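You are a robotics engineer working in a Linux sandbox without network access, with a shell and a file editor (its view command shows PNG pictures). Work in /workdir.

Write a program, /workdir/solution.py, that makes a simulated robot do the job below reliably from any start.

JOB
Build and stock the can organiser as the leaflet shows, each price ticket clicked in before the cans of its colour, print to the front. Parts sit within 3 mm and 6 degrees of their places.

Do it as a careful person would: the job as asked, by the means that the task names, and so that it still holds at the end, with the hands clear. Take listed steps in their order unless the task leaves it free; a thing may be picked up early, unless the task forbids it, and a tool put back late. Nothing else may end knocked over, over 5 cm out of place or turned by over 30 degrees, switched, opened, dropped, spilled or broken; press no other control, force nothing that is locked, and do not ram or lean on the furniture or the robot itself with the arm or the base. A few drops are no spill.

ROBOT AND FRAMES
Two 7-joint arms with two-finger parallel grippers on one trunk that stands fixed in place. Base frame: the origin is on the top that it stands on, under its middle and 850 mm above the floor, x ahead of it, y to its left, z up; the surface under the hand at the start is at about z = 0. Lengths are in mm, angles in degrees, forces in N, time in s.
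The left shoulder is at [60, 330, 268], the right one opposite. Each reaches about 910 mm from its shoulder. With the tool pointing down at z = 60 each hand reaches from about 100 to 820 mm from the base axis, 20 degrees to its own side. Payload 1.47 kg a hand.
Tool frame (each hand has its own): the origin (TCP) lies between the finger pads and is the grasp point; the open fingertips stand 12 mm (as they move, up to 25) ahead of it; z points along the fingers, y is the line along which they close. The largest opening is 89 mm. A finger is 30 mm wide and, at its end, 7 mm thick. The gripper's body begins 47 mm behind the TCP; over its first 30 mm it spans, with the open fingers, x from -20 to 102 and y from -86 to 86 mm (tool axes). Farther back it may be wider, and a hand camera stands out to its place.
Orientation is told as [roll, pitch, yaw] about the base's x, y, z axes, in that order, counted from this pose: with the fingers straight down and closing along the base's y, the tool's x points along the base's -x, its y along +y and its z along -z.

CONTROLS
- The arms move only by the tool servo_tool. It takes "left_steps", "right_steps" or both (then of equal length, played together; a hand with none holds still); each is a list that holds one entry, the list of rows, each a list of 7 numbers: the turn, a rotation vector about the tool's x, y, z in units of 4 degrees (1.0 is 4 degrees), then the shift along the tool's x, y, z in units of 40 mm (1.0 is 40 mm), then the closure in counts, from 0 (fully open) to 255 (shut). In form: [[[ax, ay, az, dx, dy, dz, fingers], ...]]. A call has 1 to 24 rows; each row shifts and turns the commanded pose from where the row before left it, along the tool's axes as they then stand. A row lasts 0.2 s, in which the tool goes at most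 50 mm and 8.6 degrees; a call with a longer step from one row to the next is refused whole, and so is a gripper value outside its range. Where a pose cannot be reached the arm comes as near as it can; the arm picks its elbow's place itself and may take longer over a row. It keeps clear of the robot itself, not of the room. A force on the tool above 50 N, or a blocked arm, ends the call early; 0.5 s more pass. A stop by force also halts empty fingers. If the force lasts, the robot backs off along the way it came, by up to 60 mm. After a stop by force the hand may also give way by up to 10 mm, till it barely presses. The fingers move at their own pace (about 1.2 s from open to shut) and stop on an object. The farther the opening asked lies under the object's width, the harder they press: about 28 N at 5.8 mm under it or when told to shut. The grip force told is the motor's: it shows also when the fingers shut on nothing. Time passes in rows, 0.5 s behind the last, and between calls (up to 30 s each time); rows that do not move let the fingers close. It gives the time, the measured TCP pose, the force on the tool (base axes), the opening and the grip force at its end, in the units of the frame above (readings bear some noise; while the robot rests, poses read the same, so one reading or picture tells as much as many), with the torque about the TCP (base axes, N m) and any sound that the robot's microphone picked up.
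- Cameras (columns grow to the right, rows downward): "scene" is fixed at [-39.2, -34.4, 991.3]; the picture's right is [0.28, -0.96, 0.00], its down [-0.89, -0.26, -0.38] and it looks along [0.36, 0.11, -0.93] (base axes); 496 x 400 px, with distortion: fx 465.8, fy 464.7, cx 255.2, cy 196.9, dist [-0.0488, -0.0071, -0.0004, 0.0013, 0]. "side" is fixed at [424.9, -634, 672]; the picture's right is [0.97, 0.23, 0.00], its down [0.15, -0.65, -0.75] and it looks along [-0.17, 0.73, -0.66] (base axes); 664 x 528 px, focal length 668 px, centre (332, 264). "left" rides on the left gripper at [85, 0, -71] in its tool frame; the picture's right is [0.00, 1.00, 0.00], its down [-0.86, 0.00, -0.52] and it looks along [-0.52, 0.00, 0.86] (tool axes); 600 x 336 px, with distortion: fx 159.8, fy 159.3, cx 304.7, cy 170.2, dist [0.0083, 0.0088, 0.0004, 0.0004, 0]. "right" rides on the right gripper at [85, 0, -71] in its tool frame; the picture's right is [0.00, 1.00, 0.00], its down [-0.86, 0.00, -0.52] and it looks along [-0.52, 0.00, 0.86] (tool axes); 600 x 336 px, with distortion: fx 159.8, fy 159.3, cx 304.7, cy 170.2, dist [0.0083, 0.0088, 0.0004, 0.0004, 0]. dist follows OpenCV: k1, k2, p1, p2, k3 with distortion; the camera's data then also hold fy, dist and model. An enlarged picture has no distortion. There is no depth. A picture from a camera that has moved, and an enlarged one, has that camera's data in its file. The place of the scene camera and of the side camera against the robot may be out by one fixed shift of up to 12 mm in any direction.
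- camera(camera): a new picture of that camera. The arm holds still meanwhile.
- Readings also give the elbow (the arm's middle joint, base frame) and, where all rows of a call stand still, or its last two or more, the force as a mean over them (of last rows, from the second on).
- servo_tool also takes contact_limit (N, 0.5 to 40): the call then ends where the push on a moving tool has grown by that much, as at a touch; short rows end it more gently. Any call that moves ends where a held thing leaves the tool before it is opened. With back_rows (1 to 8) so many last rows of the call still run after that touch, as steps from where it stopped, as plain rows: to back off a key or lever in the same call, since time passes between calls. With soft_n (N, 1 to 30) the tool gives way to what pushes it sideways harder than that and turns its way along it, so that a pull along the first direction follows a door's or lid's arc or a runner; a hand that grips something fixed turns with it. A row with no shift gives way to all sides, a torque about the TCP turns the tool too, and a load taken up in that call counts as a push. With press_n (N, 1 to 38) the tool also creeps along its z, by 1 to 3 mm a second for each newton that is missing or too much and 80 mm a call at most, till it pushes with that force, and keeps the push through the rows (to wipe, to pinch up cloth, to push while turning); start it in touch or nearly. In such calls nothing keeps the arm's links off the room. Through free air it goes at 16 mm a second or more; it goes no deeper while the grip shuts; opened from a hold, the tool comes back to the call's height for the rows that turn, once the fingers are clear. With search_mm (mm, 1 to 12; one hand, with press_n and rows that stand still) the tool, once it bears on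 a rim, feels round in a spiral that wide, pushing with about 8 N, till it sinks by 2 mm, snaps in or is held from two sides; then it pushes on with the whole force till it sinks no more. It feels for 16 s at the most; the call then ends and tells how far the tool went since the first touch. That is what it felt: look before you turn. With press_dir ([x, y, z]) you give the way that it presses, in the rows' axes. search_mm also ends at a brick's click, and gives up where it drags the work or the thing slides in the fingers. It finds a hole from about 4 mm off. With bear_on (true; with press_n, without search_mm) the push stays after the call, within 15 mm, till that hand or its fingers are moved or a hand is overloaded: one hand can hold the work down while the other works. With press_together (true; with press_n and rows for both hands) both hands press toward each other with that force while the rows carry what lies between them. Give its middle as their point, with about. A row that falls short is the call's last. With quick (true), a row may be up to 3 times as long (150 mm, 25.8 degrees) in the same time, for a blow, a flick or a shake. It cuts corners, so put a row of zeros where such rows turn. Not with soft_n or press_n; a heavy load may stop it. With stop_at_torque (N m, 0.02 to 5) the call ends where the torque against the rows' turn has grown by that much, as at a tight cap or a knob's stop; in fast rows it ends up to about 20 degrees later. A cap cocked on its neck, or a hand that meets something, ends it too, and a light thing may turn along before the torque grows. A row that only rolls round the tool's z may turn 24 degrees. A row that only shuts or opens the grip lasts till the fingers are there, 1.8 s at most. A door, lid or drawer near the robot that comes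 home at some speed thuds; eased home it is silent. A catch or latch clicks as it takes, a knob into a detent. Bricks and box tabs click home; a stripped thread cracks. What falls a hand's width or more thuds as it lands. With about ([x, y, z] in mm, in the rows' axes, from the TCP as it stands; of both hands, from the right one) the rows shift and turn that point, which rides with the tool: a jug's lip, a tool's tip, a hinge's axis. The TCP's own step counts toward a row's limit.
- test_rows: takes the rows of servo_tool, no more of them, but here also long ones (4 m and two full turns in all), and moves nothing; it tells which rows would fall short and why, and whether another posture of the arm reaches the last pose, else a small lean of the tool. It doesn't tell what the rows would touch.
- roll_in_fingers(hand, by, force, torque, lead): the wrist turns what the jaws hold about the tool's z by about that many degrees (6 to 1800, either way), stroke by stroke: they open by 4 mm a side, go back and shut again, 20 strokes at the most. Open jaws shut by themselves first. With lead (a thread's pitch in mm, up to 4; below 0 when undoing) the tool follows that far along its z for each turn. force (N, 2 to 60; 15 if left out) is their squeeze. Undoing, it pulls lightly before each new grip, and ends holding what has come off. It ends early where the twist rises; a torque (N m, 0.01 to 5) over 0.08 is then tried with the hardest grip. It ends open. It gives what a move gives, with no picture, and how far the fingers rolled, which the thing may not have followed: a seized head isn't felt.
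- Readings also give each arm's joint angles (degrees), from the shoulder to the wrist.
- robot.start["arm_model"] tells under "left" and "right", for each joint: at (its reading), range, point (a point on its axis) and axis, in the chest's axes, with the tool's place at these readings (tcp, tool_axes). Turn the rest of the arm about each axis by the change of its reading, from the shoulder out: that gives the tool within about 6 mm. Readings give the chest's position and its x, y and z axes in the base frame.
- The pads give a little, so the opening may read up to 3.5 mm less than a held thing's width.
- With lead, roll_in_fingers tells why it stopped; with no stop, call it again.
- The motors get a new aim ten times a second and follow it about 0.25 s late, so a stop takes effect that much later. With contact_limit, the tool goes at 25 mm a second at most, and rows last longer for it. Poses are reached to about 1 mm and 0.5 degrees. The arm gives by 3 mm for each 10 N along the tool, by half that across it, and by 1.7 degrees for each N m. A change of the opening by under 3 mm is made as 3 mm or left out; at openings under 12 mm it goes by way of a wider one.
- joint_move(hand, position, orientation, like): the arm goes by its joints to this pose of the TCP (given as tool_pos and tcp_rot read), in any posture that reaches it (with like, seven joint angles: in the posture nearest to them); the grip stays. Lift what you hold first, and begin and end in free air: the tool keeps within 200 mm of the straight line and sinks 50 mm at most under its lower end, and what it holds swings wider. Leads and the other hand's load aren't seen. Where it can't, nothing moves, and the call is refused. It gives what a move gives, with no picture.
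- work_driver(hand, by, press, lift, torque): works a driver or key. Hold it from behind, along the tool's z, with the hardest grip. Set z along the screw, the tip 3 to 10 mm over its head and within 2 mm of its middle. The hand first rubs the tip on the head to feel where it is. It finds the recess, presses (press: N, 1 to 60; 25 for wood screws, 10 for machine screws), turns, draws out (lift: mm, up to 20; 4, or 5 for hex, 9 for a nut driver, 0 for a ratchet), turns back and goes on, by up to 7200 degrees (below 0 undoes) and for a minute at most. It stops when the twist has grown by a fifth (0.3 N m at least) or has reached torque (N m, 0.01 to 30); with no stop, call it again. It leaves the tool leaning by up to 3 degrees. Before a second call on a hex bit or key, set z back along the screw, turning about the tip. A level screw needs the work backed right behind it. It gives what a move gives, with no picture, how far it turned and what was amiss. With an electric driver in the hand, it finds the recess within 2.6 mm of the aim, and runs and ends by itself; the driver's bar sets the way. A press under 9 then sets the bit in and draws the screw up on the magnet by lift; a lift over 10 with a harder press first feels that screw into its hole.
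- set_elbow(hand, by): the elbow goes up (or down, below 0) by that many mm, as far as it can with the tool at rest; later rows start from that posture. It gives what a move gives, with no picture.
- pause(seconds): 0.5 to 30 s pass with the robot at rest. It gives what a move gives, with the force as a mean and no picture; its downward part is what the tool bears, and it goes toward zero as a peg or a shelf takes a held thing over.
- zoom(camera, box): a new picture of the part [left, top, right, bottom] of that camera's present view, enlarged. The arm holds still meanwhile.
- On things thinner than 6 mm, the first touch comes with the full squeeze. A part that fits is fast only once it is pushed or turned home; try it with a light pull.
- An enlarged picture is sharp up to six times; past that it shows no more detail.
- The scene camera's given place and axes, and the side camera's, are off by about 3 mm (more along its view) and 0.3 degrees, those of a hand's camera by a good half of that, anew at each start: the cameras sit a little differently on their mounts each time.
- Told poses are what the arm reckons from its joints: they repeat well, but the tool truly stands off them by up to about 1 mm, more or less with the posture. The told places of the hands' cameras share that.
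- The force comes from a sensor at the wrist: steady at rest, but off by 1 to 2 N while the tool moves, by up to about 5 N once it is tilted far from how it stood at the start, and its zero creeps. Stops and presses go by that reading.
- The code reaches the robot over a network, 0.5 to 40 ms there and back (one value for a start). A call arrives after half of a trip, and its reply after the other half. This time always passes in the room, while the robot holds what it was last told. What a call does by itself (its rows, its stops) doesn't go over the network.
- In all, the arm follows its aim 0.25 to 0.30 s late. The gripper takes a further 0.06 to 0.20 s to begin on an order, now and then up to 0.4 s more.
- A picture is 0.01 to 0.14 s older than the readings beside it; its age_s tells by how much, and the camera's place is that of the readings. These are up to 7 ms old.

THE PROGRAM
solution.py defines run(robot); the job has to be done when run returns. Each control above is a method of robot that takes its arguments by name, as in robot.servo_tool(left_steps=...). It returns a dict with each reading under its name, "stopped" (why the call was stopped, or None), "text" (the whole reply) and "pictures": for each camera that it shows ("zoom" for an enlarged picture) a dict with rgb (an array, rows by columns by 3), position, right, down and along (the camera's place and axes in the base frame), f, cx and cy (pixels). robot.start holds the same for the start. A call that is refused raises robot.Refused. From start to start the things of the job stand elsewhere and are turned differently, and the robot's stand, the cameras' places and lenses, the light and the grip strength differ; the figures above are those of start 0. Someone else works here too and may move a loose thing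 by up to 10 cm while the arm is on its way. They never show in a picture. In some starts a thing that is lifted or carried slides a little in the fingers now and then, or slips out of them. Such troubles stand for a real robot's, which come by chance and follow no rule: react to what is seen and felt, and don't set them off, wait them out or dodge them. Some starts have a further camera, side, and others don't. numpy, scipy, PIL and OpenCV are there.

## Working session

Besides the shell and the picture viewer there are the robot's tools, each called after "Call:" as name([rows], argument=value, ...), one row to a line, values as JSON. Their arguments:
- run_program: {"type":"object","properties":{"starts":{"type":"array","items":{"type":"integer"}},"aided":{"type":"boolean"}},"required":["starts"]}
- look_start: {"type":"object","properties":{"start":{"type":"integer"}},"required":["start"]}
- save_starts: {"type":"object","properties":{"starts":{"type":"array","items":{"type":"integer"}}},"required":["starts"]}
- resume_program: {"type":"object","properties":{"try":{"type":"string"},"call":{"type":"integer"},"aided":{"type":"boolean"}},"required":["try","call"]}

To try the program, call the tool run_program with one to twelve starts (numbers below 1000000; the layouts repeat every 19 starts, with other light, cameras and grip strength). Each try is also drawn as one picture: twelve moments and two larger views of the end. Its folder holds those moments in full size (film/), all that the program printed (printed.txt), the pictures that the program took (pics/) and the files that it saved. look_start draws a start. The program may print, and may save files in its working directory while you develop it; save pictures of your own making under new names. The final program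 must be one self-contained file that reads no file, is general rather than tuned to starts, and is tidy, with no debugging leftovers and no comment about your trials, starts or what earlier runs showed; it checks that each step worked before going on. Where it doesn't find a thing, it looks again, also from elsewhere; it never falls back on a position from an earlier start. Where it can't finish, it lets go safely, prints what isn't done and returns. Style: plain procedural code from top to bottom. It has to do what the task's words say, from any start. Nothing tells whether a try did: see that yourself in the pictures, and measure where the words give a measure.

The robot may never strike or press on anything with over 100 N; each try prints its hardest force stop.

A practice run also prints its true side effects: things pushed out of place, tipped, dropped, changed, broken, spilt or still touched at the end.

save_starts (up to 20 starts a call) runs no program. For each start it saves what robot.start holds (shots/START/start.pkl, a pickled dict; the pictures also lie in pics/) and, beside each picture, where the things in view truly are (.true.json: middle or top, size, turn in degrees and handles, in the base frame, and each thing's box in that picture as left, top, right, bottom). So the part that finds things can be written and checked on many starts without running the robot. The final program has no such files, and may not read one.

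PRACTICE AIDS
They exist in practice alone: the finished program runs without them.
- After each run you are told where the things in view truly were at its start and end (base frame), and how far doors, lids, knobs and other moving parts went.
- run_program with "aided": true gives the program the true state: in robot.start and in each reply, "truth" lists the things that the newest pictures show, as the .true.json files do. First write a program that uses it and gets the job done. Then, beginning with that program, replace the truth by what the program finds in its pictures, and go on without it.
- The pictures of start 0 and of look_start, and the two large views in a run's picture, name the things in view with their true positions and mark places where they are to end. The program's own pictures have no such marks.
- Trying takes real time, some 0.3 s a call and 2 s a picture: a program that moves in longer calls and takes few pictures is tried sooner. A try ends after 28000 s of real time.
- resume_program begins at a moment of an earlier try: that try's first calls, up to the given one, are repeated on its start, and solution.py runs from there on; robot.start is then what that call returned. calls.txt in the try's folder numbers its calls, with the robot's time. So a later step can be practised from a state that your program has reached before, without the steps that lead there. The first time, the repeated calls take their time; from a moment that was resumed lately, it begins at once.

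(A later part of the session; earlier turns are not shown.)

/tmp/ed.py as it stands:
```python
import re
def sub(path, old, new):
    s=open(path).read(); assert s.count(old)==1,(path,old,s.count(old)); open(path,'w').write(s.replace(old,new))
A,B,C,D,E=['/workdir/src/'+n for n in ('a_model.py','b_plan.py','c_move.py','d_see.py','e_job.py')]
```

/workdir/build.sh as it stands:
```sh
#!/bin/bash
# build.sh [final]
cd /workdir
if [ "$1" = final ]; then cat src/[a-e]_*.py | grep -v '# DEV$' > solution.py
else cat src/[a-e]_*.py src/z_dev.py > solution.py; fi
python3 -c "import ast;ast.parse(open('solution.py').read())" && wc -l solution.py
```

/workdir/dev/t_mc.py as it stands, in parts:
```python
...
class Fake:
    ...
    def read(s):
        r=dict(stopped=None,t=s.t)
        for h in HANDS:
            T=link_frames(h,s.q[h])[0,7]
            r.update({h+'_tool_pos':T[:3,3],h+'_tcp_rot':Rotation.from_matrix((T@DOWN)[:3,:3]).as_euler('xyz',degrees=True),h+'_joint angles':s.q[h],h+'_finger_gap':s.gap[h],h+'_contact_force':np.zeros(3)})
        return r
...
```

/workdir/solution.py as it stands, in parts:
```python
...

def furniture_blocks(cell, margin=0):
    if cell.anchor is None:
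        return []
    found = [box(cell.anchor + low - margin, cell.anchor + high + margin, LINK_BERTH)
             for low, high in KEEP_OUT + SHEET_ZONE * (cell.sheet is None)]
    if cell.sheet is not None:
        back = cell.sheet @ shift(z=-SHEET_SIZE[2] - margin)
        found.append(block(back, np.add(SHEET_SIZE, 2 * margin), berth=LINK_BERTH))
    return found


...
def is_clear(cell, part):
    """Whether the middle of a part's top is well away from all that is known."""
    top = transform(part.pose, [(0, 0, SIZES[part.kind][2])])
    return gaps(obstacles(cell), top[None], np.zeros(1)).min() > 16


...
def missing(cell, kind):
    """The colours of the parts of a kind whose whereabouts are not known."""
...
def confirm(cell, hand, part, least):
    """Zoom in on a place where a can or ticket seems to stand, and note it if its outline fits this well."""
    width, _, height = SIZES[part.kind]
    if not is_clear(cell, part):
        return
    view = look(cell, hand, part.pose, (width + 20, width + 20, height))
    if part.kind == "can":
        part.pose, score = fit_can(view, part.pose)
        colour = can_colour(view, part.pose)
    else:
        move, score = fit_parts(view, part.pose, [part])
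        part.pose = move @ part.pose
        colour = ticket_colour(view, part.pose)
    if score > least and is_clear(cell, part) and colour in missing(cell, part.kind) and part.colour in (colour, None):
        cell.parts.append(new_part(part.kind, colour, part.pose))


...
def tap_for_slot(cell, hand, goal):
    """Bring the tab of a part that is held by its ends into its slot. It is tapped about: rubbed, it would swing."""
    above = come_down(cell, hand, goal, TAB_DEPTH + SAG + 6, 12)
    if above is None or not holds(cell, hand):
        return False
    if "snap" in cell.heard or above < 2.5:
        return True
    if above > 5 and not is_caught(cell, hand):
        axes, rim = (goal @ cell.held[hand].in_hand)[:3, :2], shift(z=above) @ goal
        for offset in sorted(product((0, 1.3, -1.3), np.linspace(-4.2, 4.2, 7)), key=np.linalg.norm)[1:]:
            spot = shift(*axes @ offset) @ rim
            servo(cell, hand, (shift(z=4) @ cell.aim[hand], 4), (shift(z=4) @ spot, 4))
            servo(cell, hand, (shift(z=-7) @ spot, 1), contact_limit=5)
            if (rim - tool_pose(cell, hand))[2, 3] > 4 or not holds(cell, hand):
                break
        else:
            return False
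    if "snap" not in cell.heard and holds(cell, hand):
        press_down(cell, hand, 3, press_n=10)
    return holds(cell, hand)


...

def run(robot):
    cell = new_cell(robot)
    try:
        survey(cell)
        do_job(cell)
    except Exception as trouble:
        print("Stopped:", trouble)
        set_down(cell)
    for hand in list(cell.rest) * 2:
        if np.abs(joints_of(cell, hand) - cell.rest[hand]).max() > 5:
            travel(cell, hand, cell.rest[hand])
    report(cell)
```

```bash
cd /workdir && cat > /tmp/e5.py <<'EOF'
exec(open('/tmp/ed.py').read())
sub(E,'''    if score > least and is_clear(cell, part) and colour in missing(cell, part.kind) and part.colour in (colour, None):
''','''    wanted = colour in missing(cell, part.kind) and part.colour in (colour, None)
    if wanted and score > least and is_clear(cell, part):
''')
sub(E,'''"""Bring the tab of a part that is held by its ends into its slot. It is tapped about: rubbed, it would swing."""''','''"""Bring the tab of a part that is held by its ends into its slot by tapping about; rubbed, it would swing."""''')
sub(A,'''def furniture_blocks(cell, margin=0):
''','''def furniture_blocks(cell, margin=0):
    """The blocks that stand for the furniture and the leaflet."""
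''')
sub(E,'''def run(robot):
''','''def run(robot):
    """Do the job, bring both arms to rest, and say what is not done."""
''')
EOF
python3 /tmp/e5.py && ./build.sh final && python3 dev/lint.py solution.py 115; cp solution.py final_046.py; cat dev/end.py | head -50
```

```text
2536 solution.py
unused top []
unused in search {'score'}
undefined []
long []
lines 2536 functions 205
no doc []
# stdin lines: start | base x y yaw | 4 dividers, 3 low, 3 tall, 5 cans as x y pairs
import sys,numpy as np
from scipy.optimize import least_squares
P={'d':[(8,y) for y in(-99,-33,33,99)],'l':[(-54,y) for y in(-66,0,66)],'t':[(62,y) for y in(-66,0,66)],
   's':[(31.5,66),(-23.6,66)],'a':[(31.5,0),(-23.6,0)],'p':[(31.5,-66),(-23.6,-66)]}
K='ddddllltttssaap'
for line in sys.stdin:
    if not line.strip(): continue
    n,b,r=line.split('|'); b=np.array(b.split(),float); r=np.array(r.split(),float).reshape(-1,2)
    def err(p):
        c,s=np.cos(np.radians(p[2])),np.sin(np.radians(p[2])); q=(r-p[:2])@np.array([[c,-s],[s,c]])
        return np.array([min((x-np.array(t) for t in P[k]),key=np.linalg.norm) for x,k in zip(q,K)])
    p=least_squares(lambda p:np.r_[err(p)[:7].ravel(),p[:2]-b[:2]],[b[0],b[1],b[2]+90]).x
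    e=err(p); d=np.hypot(*e.T)
    print(n,'div/low max %.1f'%d[:7].max(),'tall',d[7:10].round(1),'cans',d[10:].round(1),e[10:].round(1).tolist())
```

Call:
run_program(starts=[392,393,394,395,396,397,398,399,400,401,402,408])

```text
start 392: the program ran to its end; ended at 809 s after 570 calls; force stops 0; side effects: none; picture: runs/046_start392/film.png
truly, at the start (base frame, mm): organiser base middle [322.0, 221.0, 9.0], turned 3.0 degrees; lane divider middle [349.0, 548.0, 39.0], turned 0.0 degrees; lane divider middle [349.0, 492.0, 39.0], turned 0.0 degrees; lane divider middle [349.0, 436.0, 39.0], turned 0.0 degrees; lane divider middle [349.0, 380.0, 39.0], turned 0.0 degrees; low stop middle [199.0, 536.0, 31.0], turned -90.0 degrees; low stop middle [199.0, 464.0, 31.0], turned -90.0 degrees; low stop middle [199.0, 392.0, 31.0], turned -90.0 degrees; tall stop middle [244.0, 536.0, 49.0], turned -90.0 degrees; tall stop middle [244.0, 464.0, 49.0], turned -90.0 degrees; tall stop middle [244.0, 392.0, 49.0], turned -90.0 degrees; stout can middle [280.0, -129.0, 72.0], turned 0.0 degrees; stout can middle [373.0, 30.0, 72.0], turned -72.0 degrees; pale ale can middle [280.0, 15.0, 72.0], turned 25.0 degrees; pale ale can middle [380.0, -57.0, 72.0], turned 0.0 degrees; pilsner can middle [280.0, -57.0, 72.0], turned 50.0 degrees
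truly, at the end (base frame, mm): organiser base middle [303.0, 225.0, 9.0], turned 10.0 degrees; lane divider middle [399.0, 249.0, 41.0], turned -80.0 degrees; lane divider middle [334.0, 238.0, 41.0], turned -80.0 degrees; lane divider middle [269.0, 227.0, 41.0], turned -80.0 degrees; lane divider middle [204.0, 216.0, 41.0], turned -80.0 degrees; low stop middle [377.0, 183.0, 33.0], turned -171.0 degrees; low stop middle [312.0, 172.0, 33.0], turned -170.0 degrees; low stop middle [247.0, 161.0, 33.0], turned -170.0 degrees; tall stop middle [293.0, 286.0, 51.0], turned -171.0 degrees; tall stop middle [358.0, 297.0, 51.0], turned -170.0 degrees; tall stop middle [228.0, 275.0, 51.0], turned -171.0 degrees; stout can middle [233.0, 246.0, 74.0], turned 99.0 degrees; stout can middle [242.0, 191.0, 74.0], turned 105.0 degrees; pale ale can middle [308.0, 201.0, 74.0], turned 100.0 degrees; pale ale can middle [297.0, 256.0, 74.0], turned 94.0 degrees; pilsner can middle [373.0, 213.0, 74.0], turned 98.0 degrees
The organiser is built and stocked.

start 393: the program ran to its end; ended at 635 s after 459 calls; force stops 0; side effects: none; picture: runs/046_start393/film.png
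truly, at the start (base frame, mm): organiser base middle [254.0, 233.0, 9.0], turned 8.0 degrees; lane divider middle [355.0, 591.0, 39.0], turned 0.0 degrees; lane divider middle [355.0, 535.0, 39.0], turned 0.0 degrees; lane divider middle [355.0, 479.0, 39.0], turned 0.0 degrees; lane divider middle [355.0, 423.0, 39.0], turned 0.0 degrees; low stop middle [205.0, 579.0, 31.0], turned -90.0 degrees; low stop middle [205.0, 507.0, 31.0], turned -90.0 degrees; low stop middle [205.0, 435.0, 31.0], turned -90.0 degrees; tall stop middle [250.0, 579.0, 49.0], turned -90.0 degrees; tall stop middle [250.0, 507.0, 49.0], turned -90.0 degrees; tall stop middle [250.0, 435.0, 49.0], turned -90.0 degrees; stout can middle [280.0, -79.0, 72.0], turned 0.0 degrees; stout can middle [380.0, 65.0, 72.0], turned -25.0 degrees; pale ale can middle [280.0, 65.0, 72.0], turned 25.0 degrees; pale ale can middle [380.0, -7.0, 72.0], turned 0.0 degrees; pilsner can middle [280.0, -7.0, 72.0], turned 50.0 degrees
truly, at the end (base frame, mm): organiser base middle [254.0, 233.0, 9.0], turned 8.0 degrees; lane divider middle [351.0, 253.0, 41.0], turned -83.0 degrees; lane divider middle [286.0, 245.0, 41.0], turned -82.0 degrees; lane divider middle [220.0, 236.0, 41.0], turned 98.0 degrees; lane divider middle [155.0, 228.0, 41.0], turned 98.0 degrees; low stop middle [326.0, 188.0, 33.0], turned -172.0 degrees; low stop middle [261.0, 179.0, 33.0], turned -172.0 degrees; low stop middle [196.0, 170.0, 33.0], turned -172.0 degrees; tall stop middle [246.0, 294.0, 51.0], turned -172.0 degrees; tall stop middle [311.0, 303.0, 51.0], turned -172.0 degrees; tall stop middle [181.0, 286.0, 51.0], turned -172.0 degrees; stout can middle [184.0, 256.0, 74.0], turned 98.0 degrees; stout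 can middle [193.0, 201.0, 74.0], turned 99.0 degrees; pale ale can middle [257.0, 209.0, 74.0], turned 98.0 degrees; pale ale can middle [250.0, 263.0, 74.0], turned 100.0 degrees; pilsner can middle [322.0, 218.0, 74.0], turned 101.0 degrees
The organiser is built and stocked.

start 394: the program ran to its end; ended at 657 s after 471 calls; force stops 0; side effects: none; picture: runs/046_start394/film.png
truly, at the start (base frame, mm): organiser base middle [334.0, 102.0, 9.0], turned -91.0 degrees; lane divider middle [355.0, 441.0, 39.0], turned 0.0 degrees; lane divider middle [355.0, 385.0, 39.0], turned 0.0 degrees; lane divider middle [355.0, 329.0, 39.0], turned 0.0 degrees; lane divider middle [355.0, 273.0, 39.0], turned 0.0 degrees; low stop middle [205.0, 429.0, 31.0], turned -90.0 degrees; low stop middle [205.0, 357.0, 31.0], turned -90.0 degrees; low stop middle [205.0, 285.0, 31.0], turned -90.0 degrees; tall stop middle [250.0, 429.0, 49.0], turned -90.0 degrees; tall stop middle [250.0, 357.0, 49.0], turned -90.0 degrees; tall stop middle [250.0, 285.0, 49.0], turned -90.0 degrees; stout can middle [280.0, -229.0, 72.0], turned 0.0 degrees; stout can middle [397.0, -86.0, 72.0], turned -103.0 degrees; pale ale can middle [290.0, -68.0, 72.0], turned -82.0 degrees; pale ale can middle [380.0, -157.0, 72.0], turned 0.0 degrees; pilsner can middle [280.0, -157.0, 72.0], turned 50.0 degrees
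truly, at the end (base frame, mm): organiser base middle [334.0, 102.0, 9.0], turned -91.0 degrees; lane divider middle [341.0, 3.0, 41.0], turned -1.0 degrees; lane divider middle [342.0, 69.0, 41.0], turned 179.0 degrees; lane divider middle [342.0, 135.0, 41.0], turned 179.0 degrees; lane divider middle [343.0, 201.0, 41.0], turned -1.0 degrees; low stop middle [279.0, 37.0, 33.0], turned 89.0 degrees; low stop middle [281.0, 168.0, 33.0], turned -91.0 degrees; low stop middle [280.0, 102.0, 33.0], turned -91.0 degrees; tall stop middle [396.0, 101.0, 51.0], turned -91.0 degrees; tall stop middle [395.0, 35.0, 51.0], turned -91.0 degrees; tall stop middle [397.0, 167.0, 51.0], turned -91.0 degrees; stout can middle [366.0, 167.0, 74.0], turned 0.0 degrees; stout can middle [312.0, 168.0, 74.0], turned -2.0 degrees; pale ale can middle [312.0, 102.0, 74.0], turned -1.0 degrees; pale ale can middle [365.0, 102.0, 74.0], turned 3.0 degrees; pilsner can middle [309.0, 36.0, 74.0], turned -1.0 degrees
The organiser is built and stocked.

start 395: the program ran to its end; ended at 637 s after 475 calls; force stops 0; side effects: none; picture: runs/046_start395/film.png
truly, at the start (base frame, mm): organiser base middle [357.0, 263.0, 9.0], turned -91.0 degrees; lane divider middle [396.0, 597.0, 39.0], turned 1.0 degrees; lane divider middle [397.0, 541.0, 39.0], turned 1.0 degrees; lane divider middle [398.0, 485.0, 39.0], turned 1.0 degrees; lane divider middle [400.0, 429.0, 39.0], turned 1.0 degrees; low stop middle [246.0, 582.0, 31.0], turned -89.0 degrees; low stop middle [248.0, 510.0, 31.0], turned -89.0 degrees; low stop middle [250.0, 438.0, 31.0], turned -89.0 degrees; tall stop middle [291.0, 583.0, 49.0], turned -89.0 degrees; tall stop middle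 [293.0, 511.0, 49.0], turned -89.0 degrees; tall stop middle [295.0, 439.0, 49.0], turned -89.0 degrees; stout can middle [324.0, -71.0, 72.0], turned -4.0 degrees; stout can middle [435.0, 65.0, 72.0], turned -29.0 degrees; pale ale can middle [335.0, 72.0, 72.0], turned 21.0 degrees; pale ale can middle [429.0, -7.0, 72.0], turned -4.0 degrees; pilsner can middle [330.0, 1.0, 72.0], turned 46.0 degrees
truly, at the end (base frame, mm): organiser base middle [357.0, 263.0, 9.0], turned -91.0 degrees; lane divider middle [363.0, 164.0, 41.0], turned -1.0 degrees; lane divider middle [364.0, 230.0, 41.0], turned 179.0 degrees; lane divider middle [366.0, 296.0, 41.0], turned -1.0 degrees; lane divider middle [367.0, 362.0, 41.0], turned -1.0 degrees; low stop middle [301.0, 198.0, 33.0], turned -91.0 degrees; low stop middle [303.0, 264.0, 33.0], turned -91.0 degrees; low stop middle [304.0, 330.0, 33.0], turned -91.0 degrees; tall stop middle [419.0, 262.0, 51.0], turned -91.0 degrees; tall stop middle [417.0, 196.0, 51.0], turned -91.0 degrees; tall stop middle [420.0, 327.0, 51.0], turned -91.0 degrees; stout can middle [390.0, 328.0, 74.0], turned 0.0 degrees; stout can middle [335.0, 330.0, 74.0], turned -1.0 degrees; pale ale can middle [334.0, 263.0, 74.0], turned 0.0 degrees; pale ale can middle [389.0, 262.0, 74.0], turned -1.0 degrees; pilsner can middle [333.0, 198.0, 74.0], turned -2.0 degrees
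The organiser is built and stocked.

start 396: the program ran to its end; ended at 1186 s after 741 calls; force stops 0; side effects: none; picture: runs/046_start396/film.png
truly, at the start (base frame, mm): organiser base middle [265.0, 246.0, 9.0], turned -2.0 degrees; lane divider middle [355.0, 591.0, 39.0], turned 0.0 degrees; lane divider middle [355.0, 535.0, 39.0], turned 0.0 degrees; lane divider middle [355.0, 479.0, 39.0], turned 0.0 degrees; lane divider middle [355.0, 423.0, 39.0], turned 0.0 degrees; low stop middle [205.0, 579.0, 31.0], turned -90.0 degrees; low stop middle [205.0, 507.0, 31.0], turned -90.0 degrees; low stop middle [205.0, 435.0, 31.0], turned -90.0 degrees; tall stop middle [250.0, 579.0, 49.0], turned -90.0 degrees; tall stop middle [250.0, 507.0, 49.0], turned -90.0 degrees; tall stop middle [250.0, 435.0, 49.0], turned -90.0 degrees; stout can middle [280.0, -79.0, 72.0], turned 0.0 degrees; stout can middle [380.0, 65.0, 72.0], turned -25.0 degrees; pale ale can middle [280.0, 65.0, 72.0], turned 25.0 degrees; pale ale can middle [380.0, -7.0, 72.0], turned 0.0 degrees; pilsner can middle [280.0, -7.0, 72.0], turned 50.0 degrees
truly, at the end (base frame, mm): organiser base middle [265.0, 246.0, 9.0], turned -2.0 degrees; lane divider middle [364.0, 251.0, 41.0], turned -92.0 degrees; lane divider middle [299.0, 253.0, 41.0], turned -92.0 degrees; lane divider middle [233.0, 255.0, 41.0], turned -92.0 degrees; lane divider middle [167.0, 256.0, 41.0], turned 88.0 degrees; low stop middle [330.0, 190.0, 33.0], turned 178.0 degrees; low stop middle [263.0, 192.0, 33.0], turned 178.0 degrees; low stop middle [198.0, 193.0, 33.0], turned 178.0 degrees; tall stop middle [267.0, 308.0, 51.0], turned 178.0 degrees; tall stop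 middle [333.0, 306.0, 51.0], turned 178.0 degrees; tall stop middle [201.0, 310.0, 51.0], turned 178.0 degrees; stout can middle [200.0, 280.0, 74.0], turned 88.0 degrees; stout can middle [199.0, 225.0, 74.0], turned 91.0 degrees; pale ale can middle [264.0, 223.0, 74.0], turned 89.0 degrees; pale ale can middle [267.0, 277.0, 74.0], turned 88.0 degrees; pilsner can middle [332.0, 221.0, 74.0], turned 86.0 degrees
The organiser is built and stocked.

start 397: the program ran to its end; ended at 742 s after 550 calls; force stops 0; side effects: none; picture: runs/046_start397/film.png
truly, at the start (base frame, mm): organiser base middle [286.0, 256.0, 9.0], turned -90.0 degrees; lane divider middle [355.0, 591.0, 39.0], turned 0.0 degrees; lane divider middle [355.0, 535.0, 39.0], turned 0.0 degrees; lane divider middle [355.0, 479.0, 39.0], turned 0.0 degrees; lane divider middle [355.0, 423.0, 39.0], turned 0.0 degrees; low stop middle [205.0, 579.0, 31.0], turned -90.0 degrees; low stop middle [205.0, 507.0, 31.0], turned -90.0 degrees; low stop middle [205.0, 435.0, 31.0], turned -90.0 degrees; tall stop middle [250.0, 579.0, 49.0], turned -90.0 degrees; tall stop middle [250.0, 507.0, 49.0], turned -90.0 degrees; tall stop middle [250.0, 435.0, 49.0], turned -90.0 degrees; stout can middle [273.0, -70.0, 72.0], turned -4.0 degrees; stout can middle [383.0, 67.0, 72.0], turned -29.0 degrees; pale ale can middle [283.0, 74.0, 72.0], turned 21.0 degrees; pale ale can middle [378.0, -5.0, 72.0], turned -4.0 degrees; pilsner can middle [278.0, 2.0, 72.0], turned 46.0 degrees
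truly, at the end (base frame, mm): organiser base middle [330.0, 255.0, 9.0], turned -90.0 degrees; lane divider middle [337.0, 156.0, 41.0], turned 180.0 degrees; lane divider middle [337.0, 222.0, 41.0], turned 180.0 degrees; lane divider middle [337.0, 289.0, 41.0], turned 0.0 degrees; lane divider middle [337.0, 354.0, 41.0], turned 0.0 degrees; low stop middle [276.0, 190.0, 33.0], turned -90.0 degrees; low stop middle [276.0, 255.0, 33.0], turned 90.0 degrees; low stop middle [276.0, 321.0, 33.0], turned 90.0 degrees; tall stop middle [392.0, 255.0, 51.0], turned -90.0 degrees; tall stop middle [392.0, 189.0, 51.0], turned -90.0 degrees; tall stop middle [392.0, 321.0, 51.0], turned -90.0 degrees; stout can middle [362.0, 320.0, 74.0], turned 0.0 degrees; stout can middle [307.0, 321.0, 74.0], turned -5.0 degrees; pale ale can middle [307.0, 255.0, 74.0], turned 0.0 degrees; pale ale can middle [362.0, 254.0, 74.0], turned 5.0 degrees; pilsner can middle [306.0, 189.0, 74.0], turned 2.0 degrees
The organiser is built and stocked.

start 398: the program ran to its end; ended at 681 s after 493 calls; force stops 0; side effects: none; picture: runs/046_start398/film.png
truly, at the start (base frame, mm): organiser base middle [233.0, 45.0, 9.0], turned 167.0 degrees; lane divider middle [363.0, 394.0, 39.0], turned -5.0 degrees; lane divider middle [358.0, 339.0, 39.0], turned -5.0 degrees; lane divider middle [353.0, 283.0, 39.0], turned -5.0 degrees; lane divider middle [348.0, 227.0, 39.0], turned -5.0 degrees; low stop middle [213.0, 396.0, 31.0], turned -95.0 degrees; low stop middle [206.0, 324.0, 31.0], turned -95.0 degrees; low stop middle [200.0, 252.0, 31.0], turned -95.0 degrees; tall stop middle [258.0, 392.0, 49.0], turned -95.0 degrees; tall stop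 middle [251.0, 320.0, 49.0], turned -95.0 degrees; tall stop middle [245.0, 248.0, 49.0], turned -95.0 degrees; stout can middle [278.0, -274.0, 72.0], turned -2.0 degrees; stout can middle [383.0, -133.0, 72.0], turned -27.0 degrees; pale ale can middle [283.0, -130.0, 72.0], turned 23.0 degrees; pale ale can middle [381.0, -205.0, 72.0], turned -2.0 degrees; pilsner can middle [281.0, -202.0, 72.0], turned 48.0 degrees
truly, at the end (base frame, mm): organiser base middle [233.0, 45.0, 9.0], turned 167.0 degrees; lane divider middle [134.0, 59.0, 41.0], turned -103.0 degrees; lane divider middle [199.0, 45.0, 41.0], turned -103.0 degrees; lane divider middle [264.0, 29.0, 41.0], turned -103.0 degrees; lane divider middle [328.0, 15.0, 41.0], turned -103.0 degrees; low stop middle [180.0, 113.0, 33.0], turned -13.0 degrees; low stop middle [245.0, 98.0, 33.0], turned -13.0 degrees; low stop middle [310.0, 83.0, 33.0], turned 167.0 degrees; tall stop middle [219.0, -16.0, 51.0], turned -13.0 degrees; tall stop middle [154.0, -1.0, 51.0], turned -13.0 degrees; tall stop middle [284.0, -30.0, 51.0], turned 167.0 degrees; stout can middle [290.0, 0.0, 74.0], turned -102.0 degrees; stout can middle [302.0, 53.0, 74.0], turned -102.0 degrees; pale ale can middle [237.0, 67.0, 74.0], turned -98.0 degrees; pale ale can middle [226.0, 14.0, 74.0], turned -104.0 degrees; pilsner can middle [174.0, 82.0, 74.0], turned -103.0 degrees
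The organiser is built and stocked.

start 399: the program ran to its end; ended at 671 s after 485 calls; force stops 0; side effects: none; picture: runs/046_start399/film.png
truly, at the start (base frame, mm): organiser base middle [287.0, 57.0, 9.0], turned -89.0 degrees; lane divider middle [355.0, 391.0, 39.0], turned 0.0 degrees; lane divider middle [355.0, 335.0, 39.0], turned 0.0 degrees; lane divider middle [355.0, 279.0, 39.0], turned 0.0 degrees; lane divider middle [355.0, 223.0, 39.0], turned 0.0 degrees; low stop middle [205.0, 379.0, 31.0], turned -90.0 degrees; low stop middle [205.0, 307.0, 31.0], turned -90.0 degrees; low stop middle [205.0, 235.0, 31.0], turned -90.0 degrees; tall stop middle [250.0, 379.0, 49.0], turned -90.0 degrees; tall stop middle [250.0, 307.0, 49.0], turned -90.0 degrees; tall stop middle [250.0, 235.0, 49.0], turned -90.0 degrees; stout can middle [285.0, -274.0, 72.0], turned 4.0 degrees; stout can middle [375.0, -124.0, 72.0], turned -21.0 degrees; pale ale can middle [276.0, -130.0, 72.0], turned 29.0 degrees; pale ale can middle [380.0, -196.0, 72.0], turned 4.0 degrees; pilsner can middle [280.0, -202.0, 72.0], turned 54.0 degrees
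truly, at the end (base frame, mm): organiser base middle [287.0, 57.0, 9.0], turned -89.0 degrees; lane divider middle [295.0, -41.0, 41.0], turned -180.0 degrees; lane divider middle [295.0, 25.0, 41.0], turned 1.0 degrees; lane divider middle [294.0, 91.0, 41.0], turned -179.0 degrees; lane divider middle [294.0, 157.0, 41.0], turned 1.0 degrees; low stop middle [233.0, -9.0, 33.0], turned 90.0 degrees; low stop middle [232.0, 57.0, 33.0], turned -90.0 degrees; low stop middle [232.0, 123.0, 33.0], turned -90.0 degrees; tall stop middle [348.0, 59.0, 51.0], turned -89.0 degrees; tall stop middle [349.0, -7.0, 51.0], turned -90.0 degrees; tall stop middle [348.0, 125.0, 51.0], turned -90.0 degrees; stout can middle [317.0, 124.0, 74.0], turned 0.0 degrees; stout can middle [263.0, 123.0, 74.0], turned 1.0 degrees; pale ale can middle [263.0, 57.0, 74.0], turned -2.0 degrees; pale ale can middle [318.0, 58.0, 74.0], turned 2.0 degrees; pilsner can middle [263.0, -9.0, 74.0], turned -2.0 degrees
The organiser is built and stocked.

start 400: the program ran to its end; ended at 760 s after 538 calls; force stops 0; side effects: none; picture: runs/046_start400/film.png
truly, at the start (base frame, mm): organiser base middle [266.0, 48.0, 9.0], turned -94.0 degrees; lane divider middle [347.0, 390.0, 39.0], turned -3.0 degrees; lane divider middle [344.0, 334.0, 39.0], turned -3.0 degrees; lane divider middle [341.0, 278.0, 39.0], turned -3.0 degrees; lane divider middle [338.0, 222.0, 39.0], turned -3.0 degrees; low stop middle [197.0, 386.0, 31.0], turned -93.0 degrees; low stop middle [193.0, 314.0, 31.0], turned -93.0 degrees; low stop middle [189.0, 242.0, 31.0], turned -93.0 degrees; tall stop middle [242.0, 384.0, 49.0], turned -93.0 degrees; tall stop middle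 [238.0, 312.0, 49.0], turned -93.0 degrees; tall stop middle [234.0, 240.0, 49.0], turned -93.0 degrees; stout can middle [274.0, -273.0, 72.0], turned 0.0 degrees; stout can middle [382.0, -121.0, 72.0], turned -96.0 degrees; pale ale can middle [273.0, -129.0, 72.0], turned 25.0 degrees; pale ale can middle [373.0, -201.0, 72.0], turned 0.0 degrees; pilsner can middle [273.0, -201.0, 72.0], turned 50.0 degrees
truly, at the end (base frame, mm): organiser base middle [266.0, 48.0, 9.0], turned -94.0 degrees; lane divider middle [268.0, -52.0, 41.0], turned 176.0 degrees; lane divider middle [272.0, 14.0, 41.0], turned 176.0 degrees; lane divider middle [277.0, 80.0, 41.0], turned 176.0 degrees; lane divider middle [281.0, 146.0, 41.0], turned -4.0 degrees; low stop middle [217.0, 118.0, 33.0], turned -94.0 degrees; low stop middle [207.0, -14.0, 33.0], turned 86.0 degrees; low stop middle [212.0, 52.0, 33.0], turned -94.0 degrees; tall stop middle [328.0, 44.0, 51.0], turned -94.0 degrees; tall stop middle [323.0, -22.0, 51.0], turned -94.0 degrees; tall stop middle [332.0, 109.0, 51.0], turned -94.0 degrees; stout can middle [303.0, 111.0, 74.0], turned -5.0 degrees; stout can middle [247.0, 116.0, 74.0], turned -5.0 degrees; pale ale can middle [242.0, 50.0, 74.0], turned -4.0 degrees; pale ale can middle [297.0, 46.0, 74.0], turned -4.0 degrees; pilsner can middle [238.0, -17.0, 74.0], turned -3.0 degrees
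The organiser is built and stocked.

start 401: the program ran to its end; ended at 711 s after 506 calls; force stops 0; side effects: none; picture: runs/046_start401/film.png
truly, at the start (base frame, mm): organiser base middle [252.0, 72.0, 9.0], turned 175.0 degrees; lane divider middle [354.0, 394.0, 39.0], turned 3.0 degrees; lane divider middle [357.0, 338.0, 39.0], turned 3.0 degrees; lane divider middle [360.0, 282.0, 39.0], turned 3.0 degrees; lane divider middle [363.0, 226.0, 39.0], turned 3.0 degrees; low stop middle [205.0, 375.0, 31.0], turned -87.0 degrees; low stop middle [209.0, 303.0, 31.0], turned -87.0 degrees; low stop middle [212.0, 231.0, 31.0], turned -87.0 degrees; tall stop middle [250.0, 377.0, 49.0], turned -87.0 degrees; tall stop middle [253.0, 305.0, 49.0], turned -87.0 degrees; tall stop middle [257.0, 233.0, 49.0], turned -87.0 degrees; stout can middle [280.0, -279.0, 72.0], turned 0.0 degrees; stout can middle [380.0, -135.0, 72.0], turned -25.0 degrees; pale ale can middle [280.0, -135.0, 72.0], turned 25.0 degrees; pale ale can middle [380.0, -207.0, 72.0], turned 0.0 degrees; pilsner can middle [280.0, -207.0, 72.0], turned 50.0 degrees
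truly, at the end (base frame, mm): organiser base middle [252.0, 72.0, 9.0], turned 175.0 degrees; lane divider middle [153.0, 72.0, 41.0], turned -95.0 degrees; lane divider middle [219.0, 67.0, 41.0], turned -95.0 degrees; lane divider middle [285.0, 61.0, 41.0], turned 85.0 degrees; lane divider middle [351.0, 56.0, 41.0], turned 85.0 degrees; low stop middle [191.0, 132.0, 33.0], turned -5.0 degrees; low stop middle [257.0, 126.0, 33.0], turned 175.0 degrees; low stop middle [323.0, 121.0, 33.0], turned 175.0 degrees; tall stop middle [247.0, 10.0, 51.0], turned -5.0 degrees; tall stop middle [181.0, 16.0, 51.0], turned -5.0 degrees; tall stop middle [313.0, 5.0, 51.0], turned -5.0 degrees; stout can middle [316.0, 35.0, 74.0], turned -97.0 degrees; stout can middle [321.0, 89.0, 74.0], turned -95.0 degrees; pale ale can middle [254.0, 96.0, 74.0], turned -94.0 degrees; pale ale can middle [250.0, 40.0, 74.0], turned -93.0 degrees; pilsner can middle [188.0, 101.0, 74.0], turned -92.0 degrees
The organiser is built and stocked.

start 402: the program ran to its end; ended at 663 s after 487 calls; force stops 0; side effects: none; picture: runs/046_start402/film.png
truly, at the start (base frame, mm): organiser base middle [284.0, 253.0, 9.0], turned -88.0 degrees; lane divider middle [335.0, 597.0, 39.0], turned 4.0 degrees; lane divider middle [339.0, 541.0, 39.0], turned 4.0 degrees; lane divider middle [343.0, 485.0, 39.0], turned 4.0 degrees; lane divider middle [347.0, 429.0, 39.0], turned 4.0 degrees; low stop middle [187.0, 574.0, 31.0], turned -86.0 degrees; low stop middle [192.0, 502.0, 31.0], turned -86.0 degrees; low stop middle [197.0, 430.0, 31.0], turned -86.0 degrees; tall stop middle [232.0, 577.0, 49.0], turned -86.0 degrees; tall stop middle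 [237.0, 505.0, 49.0], turned -86.0 degrees; tall stop middle [242.0, 434.0, 49.0], turned -86.0 degrees; stout can middle [280.0, -79.0, 72.0], turned 0.0 degrees; stout can middle [380.0, 65.0, 72.0], turned -25.0 degrees; pale ale can middle [280.0, 65.0, 72.0], turned 25.0 degrees; pale ale can middle [380.0, -7.0, 72.0], turned 0.0 degrees; pilsner can middle [280.0, -7.0, 72.0], turned 50.0 degrees
truly, at the end (base frame, mm): organiser base middle [333.0, 253.0, 9.0], turned -88.0 degrees; lane divider middle [344.0, 155.0, 41.0], turned -178.0 degrees; lane divider middle [342.0, 220.0, 41.0], turned 2.0 degrees; lane divider middle [340.0, 286.0, 41.0], turned -178.0 degrees; lane divider middle [338.0, 352.0, 41.0], turned 2.0 degrees; low stop middle [282.0, 186.0, 33.0], turned -88.0 degrees; low stop middle [279.0, 251.0, 33.0], turned 92.0 degrees; low stop middle [277.0, 317.0, 33.0], turned 92.0 degrees; tall stop middle [395.0, 255.0, 51.0], turned -88.0 degrees; tall stop middle [398.0, 189.0, 51.0], turned -88.0 degrees; tall stop middle [393.0, 321.0, 51.0], turned -88.0 degrees; stout can middle [363.0, 320.0, 74.0], turned 2.0 degrees; stout can middle [308.0, 319.0, 74.0], turned -2.0 degrees; pale ale can middle [310.0, 253.0, 74.0], turned 2.0 degrees; pale ale can middle [365.0, 255.0, 74.0], turned 3.0 degrees; pilsner can middle [312.0, 186.0, 74.0], turned 4.0 degrees
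The organiser is built and stocked.

start 408: the program ran to its end; ended at 781 s after 523 calls; force stops 0; side effects: none; picture: runs/046_start408/film.png
truly, at the start (base frame, mm): organiser base middle [266.0, 151.0, 9.0], turned -93.0 degrees; lane divider middle [351.0, 487.0, 39.0], turned -5.0 degrees; lane divider middle [346.0, 431.0, 39.0], turned -5.0 degrees; lane divider middle [341.0, 375.0, 39.0], turned -5.0 degrees; lane divider middle [335.0, 319.0, 39.0], turned -5.0 degrees; low stop middle [201.0, 489.0, 31.0], turned -95.0 degrees; low stop middle [194.0, 417.0, 31.0], turned -95.0 degrees; low stop middle [187.0, 346.0, 31.0], turned -95.0 degrees; tall stop middle [246.0, 485.0, 49.0], turned -95.0 degrees; tall stop middle [239.0, 413.0, 49.0], turned -95.0 degrees; tall stop middle [232.0, 341.0, 49.0], turned -95.0 degrees; stout can middle [280.0, -179.0, 72.0], turned 0.0 degrees; stout can middle [370.0, -26.0, 72.0], turned -90.0 degrees; pale ale can middle [280.0, -35.0, 72.0], turned 25.0 degrees; pale ale can middle [380.0, -107.0, 72.0], turned 0.0 degrees; pilsner can middle [280.0, -107.0, 72.0], turned 50.0 degrees
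truly, at the end (base frame, mm): organiser base middle [267.0, 152.0, 9.0], turned -93.0 degrees; lane divider middle [269.0, 52.0, 41.0], turned 177.0 degrees; lane divider middle [273.0, 118.0, 41.0], turned 177.0 degrees; lane divider middle [277.0, 184.0, 41.0], turned 177.0 degrees; lane divider middle [279.0, 250.0, 41.0], turned -3.0 degrees; low stop middle [209.0, 88.0, 33.0], turned -93.0 degrees; low stop middle [212.0, 154.0, 33.0], turned -93.0 degrees; low stop middle [216.0, 221.0, 33.0], turned -93.0 degrees; tall stop middle [328.0, 148.0, 51.0], turned -93.0 degrees; tall stop middle [325.0, 82.0, 51.0], turned -93.0 degrees; tall stop middle [332.0, 215.0, 51.0], turned -93.0 degrees; stout can middle [301.0, 215.0, 74.0], turned -3.0 degrees; stout can middle [246.0, 219.0, 74.0], turned -6.0 degrees; pale ale can middle [243.0, 153.0, 74.0], turned -1.0 degrees; pale ale can middle [298.0, 150.0, 74.0], turned -4.0 degrees; pilsner can middle [240.0, 86.0, 74.0], turned 177.0 degrees
The organiser is built and stocked.
```

```bash
cd /workdir && python3 dev/end.py <<'EOF' | cut -c1-190
392|303 225 10|399 249 334 238 269 227 204 216 377 183 312 172 247 161 293 286 358 297 228 275 233 246 242 191 308 201 297 256 373 213
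393|254 233 8|351 253 286 245 220 236 155 228 326 188 261 179 196 170 246 294 311 303 181 286 184 256 193 201 257 209 250 263 322 218
394|334 102 -91|341 3 342 69 342 135 343 201 279 37 281 168 280 102 396 101 395 35 397 167 366 167 312 168 312 102 365 102 309 36
395|357 263 -91|363 164 364 230 366 296 367 362 301 198 303 264 304 330 419 262 417 196 420 327 390 328 335 330 334 263 389 262 333 198
396|265 246 -2|364 251 299 253 233 255 167 256 330 190 263 192 198 193 267 308 333 306 201 310 200 280 199 225 264 223 267 277 332 221
397|330 255 -90|337 156 337 222 337 289 337 354 276 190 276 255 276 321 392 255 392 189 392 321 362 320 307 321 307 255 362 254 306 189
398|233 45 167|134 59 199 45 264 29 328 15 180 113 245 98 310 83 219 -16 154 -1 284 -30 290 0 302 53 237 67 226 14 174 82
399|287 57 -89|295 -41 295 25 294 91 294 157 233 -9 232 57 232 123 348 59 349 -7 348 125 317 124 263 123 263 57 318 58 263 -9
400|266 48 -94|268 -52 272 14 277 80 281 146 217 118 207 -14 212 52 328 44 323 -22 332 109 303 111 247 116 242 50 297 46 238 -17
401|252 72 175|153 72 219 67 285 61 351 56 191 132 257 126 323 121 247 10 181 16 313 5 316 35 321 89 254 96 250 40 188 101
402|333 253 -88|344 155 342 220 340 286 338 352 282 186 279 251 277 317 395 255 398 189 393 321 363 320 308 319 310 253 365 255 312 186
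408|267 152 -93|269 52 273 118 277 184 279 250 209 88 212 154 216 221 328 148 325 82 332 215 301 215 246 219 243 153 298 150 240 86
EOF
for d in runs/046_*; do echo $d leant:$(grep -c "leant on" $d/replies.txt) blocked:$(grep -c "was blocked" $d/replies.txt) left:$(grep -c "held thing left" $d/replies.txt) thud:$(grep -c "thud" $d/replies.txt) snap:$(grep -c "snap" $d/replies.txt); done
python3 - <<'EOF'
import glob
from PIL import Image
f=sorted(glob.glob('/workdir/runs/046_start392/film/*'))[-1]; print(Image.open(f).size, Image.open('/workdir/runs/046_start392/film.png').size)
EOF
```

```text
392 div/low max 0.4 tall [0.5 0.4 0.6] cans [1.2 0.5 1.3 0.6 1.1] [[1.0, -0.6], [0.4, -0.3], [-0.8, -1.0], [0.2, 0.6], [0.1, -1.1]]
393 div/low max 0.6 tall [0.1 0.5 0.7] cans [0.9 1.4 0.2 0.8 0.6] [[0.8, 0.4], [0.2, -1.4], [-0.2, 0.1], [-0.8, 0.0], [0.3, 0.5]]
394 div/low max 0.6 tall [0.4 0.5 0.5] cans [0.7 1.  1.6 0.6 0.8] [[-0.1, -0.7], [1.0, -0.2], [1.6, -0.2], [-0.5, 0.3], [-0.7, -0.2]]
395 div/low max 0.5 tall [0.3 0.5 0.8] cans [0.5 0.6 0.9 0.7 1.2] [[0.3, -0.4], [0.3, 0.5], [0.7, -0.5], [0.6, -0.4], [1.1, 0.5]]
396 div/low max 0.9 tall [0.3 0.1 0.5] cans [1.  1.1 1.1 0.9 1.5] [[1.0, 0.2], [1.1, -0.3], [0.8, 0.7], [-0.2, -0.9], [0.6, -1.3]]
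397 div/low max 0.9 tall [0.5 0.6 0.5] cans [1.6 1.1 1.1 1.6 0.3] [[1.0, -1.2], [1.1, -0.3], [1.1, -0.3], [1.0, -1.2], [0.1, -0.3]]
398 div/low max 1.1 tall [0.6 0.9 0.5] cans [0.5 0.7 1.6 0.3 0.8] [[-0.3, -0.4], [0.5, -0.5], [1.3, -1.0], [0.3, 0.1], [0.7, 0.2]]
399 div/low max 0.5 tall [1.  0.9 0.9] cans [0.5 0.8 0.5 0.1 0.6] [[-0.5, 0.1], [0.6, -0.4], [0.1, -0.4], [0.0, 0.1], [-0.4, -0.4]]
400 div/low max 1.0 tall [0.6 0.5 0.8] cans [0.8 0.7 0.8 0.7 0.7] [[0.7, -0.4], [-0.4, 0.6], [-0.7, 0.4], [-0.7, 0.3], [0.1, -0.7]]
401 div/low max 0.6 tall [0.6 0.7 0.2] cans [0.5 1.5 0.6 0.8 0.7] [[0.4, 0.3], [1.2, 0.8], [-0.3, -0.5], [0.8, 0.1], [0.2, -0.7]]
402 div/low max 1.0 tall [0.1 0.8 0.1] cans [0.5 1.  0.9 1.  0.4] [[0.5, -0.0], [0.6, 0.8], [0.5, 0.7], [0.4, 0.9], [0.3, -0.3]]
408 div/low max 0.8 tall [0.5 0.4 0.8] cans [0.9 0.5 0.3 0.1 1. ] [[-0.3, -0.8], [-0.3, 0.3], [0.1, 0.2], [0.1, 0.1], [0.6, -0.8]]
runs/046_start392 leant: blocked: left: thud: snap:
runs/046_start393 leant: blocked: left: thud: snap:
runs/046_start394 leant: blocked: left: thud: snap:
runs/046_start395 leant: blocked: left: thud: snap:
runs/046_start396 leant: blocked: left: thud: snap:
runs/046_start397 leant: blocked: left: thud: snap:
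runs/046_start398 leant: blocked: left: thud: snap:
runs/046_start399 leant: blocked: left: thud: snap:
runs/046_start400 leant: blocked: left: thud: snap:
runs/046_start401 leant: blocked: left: thud: snap:
runs/046_start402 leant: blocked: left: thud: snap:
runs/046_start408 leant: blocked: left: thud: snap:
(640, 400) (1280, 1000)grep: runs/046_start392/replies.txt: No such file or directory
grep: runs/046_start392/replies.txt: No such file or directory
grep: runs/046_start392/replies.txt: No such file or directory
grep: runs/046_start392/replies.txt: No such file or directory
grep: runs/046_start392/replies.txt: No such file or directory
grep: runs/046_start393/replies.txt: No such file or directory
grep: runs/046_start393/replies.txt: No such file or directory
grep: runs/046_start393/replies.txt: No such file or directory
grep: runs/046_start393/replies.txt: No such file or directory
grep: runs/046_start393/replies.txt: No such file or directory
grep: runs/046_start394/replies.txt: No such file or directory
grep: runs/046_start394/replies.txt: No such file or directory
grep: runs/046_start394/replies.txt: No such file or directory
grep: runs/046_start394/replies.txt: No such file or directory
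grep: runs/046_start394/replies.txt: No such file or directory
grep: runs/046_start395/replies.txt: No such file or directory
grep: runs/046_start395/replies.txt: No such file or directory
grep: runs/046_start395/replies.txt: No such file or directory
grep: runs/046_start395/replies.txt: No such file or directory
grep: runs/046_start395/replies.txt: No such file or directory
grep: runs/046_start396/replies.txt: No such file or directory
grep: runs/046_start396/replies.txt: No such file or directory
grep: runs/046_start396/replies.txt: No such file or directory
grep: runs/046_start396/replies.txt: No such file or directory
grep: runs/046_start396/replies.txt: No such file or directory
grep: runs/046_start397/replies.txt: No such file or directory
grep: runs/046_start397/replies.txt: No such file or directory
grep: runs/046_start397/replies.txt: No such file or directory
grep: runs/046_start397/replies.txt: No such file or directory
grep: runs/046_start397/replies.txt: No such file or directory
grep: runs/046_start398/replies.txt: No such file or directory
grep: runs/046_start398/replies.txt: No such file or directory
grep: runs/046_start398/replies.txt: No such file or directory
grep: runs/046_start398/replies.txt: No such file or directory
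grep: runs/046_start398/replies.txt: No such file or directory
grep: runs/046_start399/replies.txt: No such file or directory
grep: runs/046_start399/replies.txt: No such file or directory
grep: runs/046_start399/replies.txt: No such file or directory
grep: runs/046_start399/replies.txt: No such file or directory
grep: runs/046_start399/replies.txt: No such file or directory
grep: runs/046_start400/replies.txt: No such file or directory
grep: runs/046_start400/replies.txt: No such file or directory
grep: runs/046_start400/replies.txt: No such file or directory
grep: runs/046_start400/replies.txt: No such file or directory
grep: runs/046_start400/replies.txt: No such file or directory
grep: runs/046_start401/replies.txt: No such file or directory
grep: runs/046_start401/replies.txt: No such file or directory
grep: runs/046_start401/replies.txt: No such file or directory
grep: runs/046_start401/replies.txt: No such file or directory
grep: runs/046_start401/replies.txt: No such file or directory
grep: runs/046_start402/replies.txt: No such file or directory
grep: runs/046_start402/replies.txt: No such file or directory
grep: runs/046_start402/replies.txt: No such file or directory
grep: runs/046_start402/replies.txt: No such file or directory
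grep: runs/046_start402/replies.txt: No such file or directory
grep: runs/046_start408/replies.txt: No such file or directory
grep: runs/046_start408/replies.txt: No such file or directory
grep: runs/046_start408/replies.txt: No such file or directory
grep: runs/046_start408/replies.txt: No such file or directory
grep: runs/046_start408/replies.txt: No such file or directory
```

View /workdir/runs/046_start396/film.png

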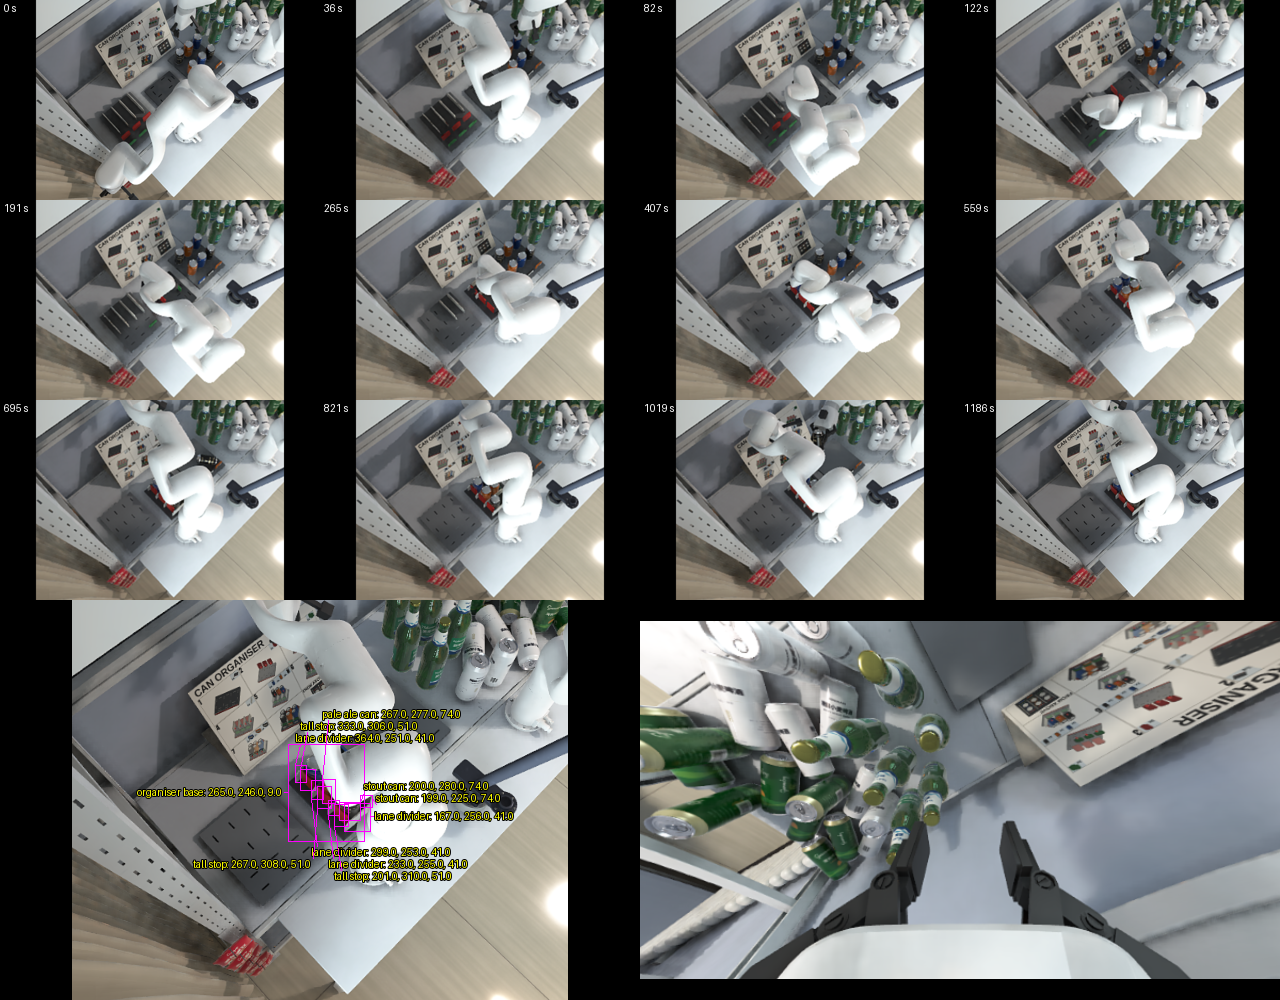

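```bash
cd /workdir && for d in runs/046_*; do echo $d $(ls $d/pics/*.png | wc -l) $(ls $d/pics/*.png | tail -4 | xargs -n1 basename | tr '\n' ' '); done; tail -22 runs/046_start393/calls.txt | tr '\n' ';'; cat mont.py | head -20
```

```text
runs/046_start392 100 612_zoom.png 615_zoom.png 618_zoom.png 621_zoom.png
runs/046_start393 82 490_zoom.png 498_zoom.png 502_zoom.png 505_zoom.png
runs/046_start394 88 505_zoom.png 512_zoom.png 515_zoom.png 518_zoom.png
runs/046_start395 90 504_zoom.png 507_zoom.png 510_zoom.png 523_zoom.png
runs/046_start396 126 787_zoom.png 794_zoom.png 797_zoom.png 800_zoom.png
runs/046_start397 104 592_zoom.png 595_zoom.png 598_zoom.png 601_zoom.png
runs/046_start398 87 527_zoom.png 535_zoom.png 538_zoom.png 541_zoom.png
runs/046_start399 87 523_zoom.png 526_zoom.png 529_zoom.png 532_zoom.png
runs/046_start400 91 569_zoom.png 572_zoom.png 576_zoom.png 588_zoom.png
runs/046_start401 88 544_zoom.png 548_zoom.png 552_zoom.png 555_zoom.png
runs/046_start402 91 526_zoom.png 529_zoom.png 532_zoom.png 535_zoom.png
runs/046_start408 86 554_zoom.png 557_zoom.png 561_zoom.png 572_zoom.png
438 602.8 s servo_tool;439 603.7 s servo_tool;440 605.6 s servo_tool;441 606.6 s pause;442 606.6 s zoom;443 608.8 s joint_move;444 611.1 s joint_move;445 613.1 s joint_move;446 614.4 s joint_move;447 615.7 s joint_move;448 617.0 s joint_move;449 618.0 s pause;450 618.0 s zoom;451 623.2 s joint_move;452 624.2 s pause;453 624.2 s zoom;454 628.1 s joint_move;455 629.1 s pause;456 629.1 s zoom;457 632.0 s joint_move;458 634.7 s joint_move;459 635.4 s joint_move;import sys
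from PIL import Image
def mont(files, out, cols=2, scale=1.0, gamma=1.0):
    import numpy as np
    ims=[Image.open(f).convert('RGB') if isinstance(f,str) else Image.fromarray(f) for f in files]
    ims=[i.resize((int(i.width*scale),int(i.height*scale)),Image.LANCZOS) for i in ims]
    w=max(i.width for i in ims);h=max(i.height for i in ims)
    rows=(len(ims)+cols-1)//cols
    M=Image.new('RGB',(w*cols,h*rows))
    for k,i in enumerate(ims): M.paste(i,((k%cols)*w,(k//cols)*h))
    if gamma!=1.0:
        M=Image.fromarray((255*(np.asarray(M)/255.)**gamma).astype('uint8'))
    M.save(out)
if __name__=='__main__':
    mont(sys.argv[5:], sys.argv[1], int(sys.argv[2]), float(sys.argv[3]), float(sys.argv[4]))
```

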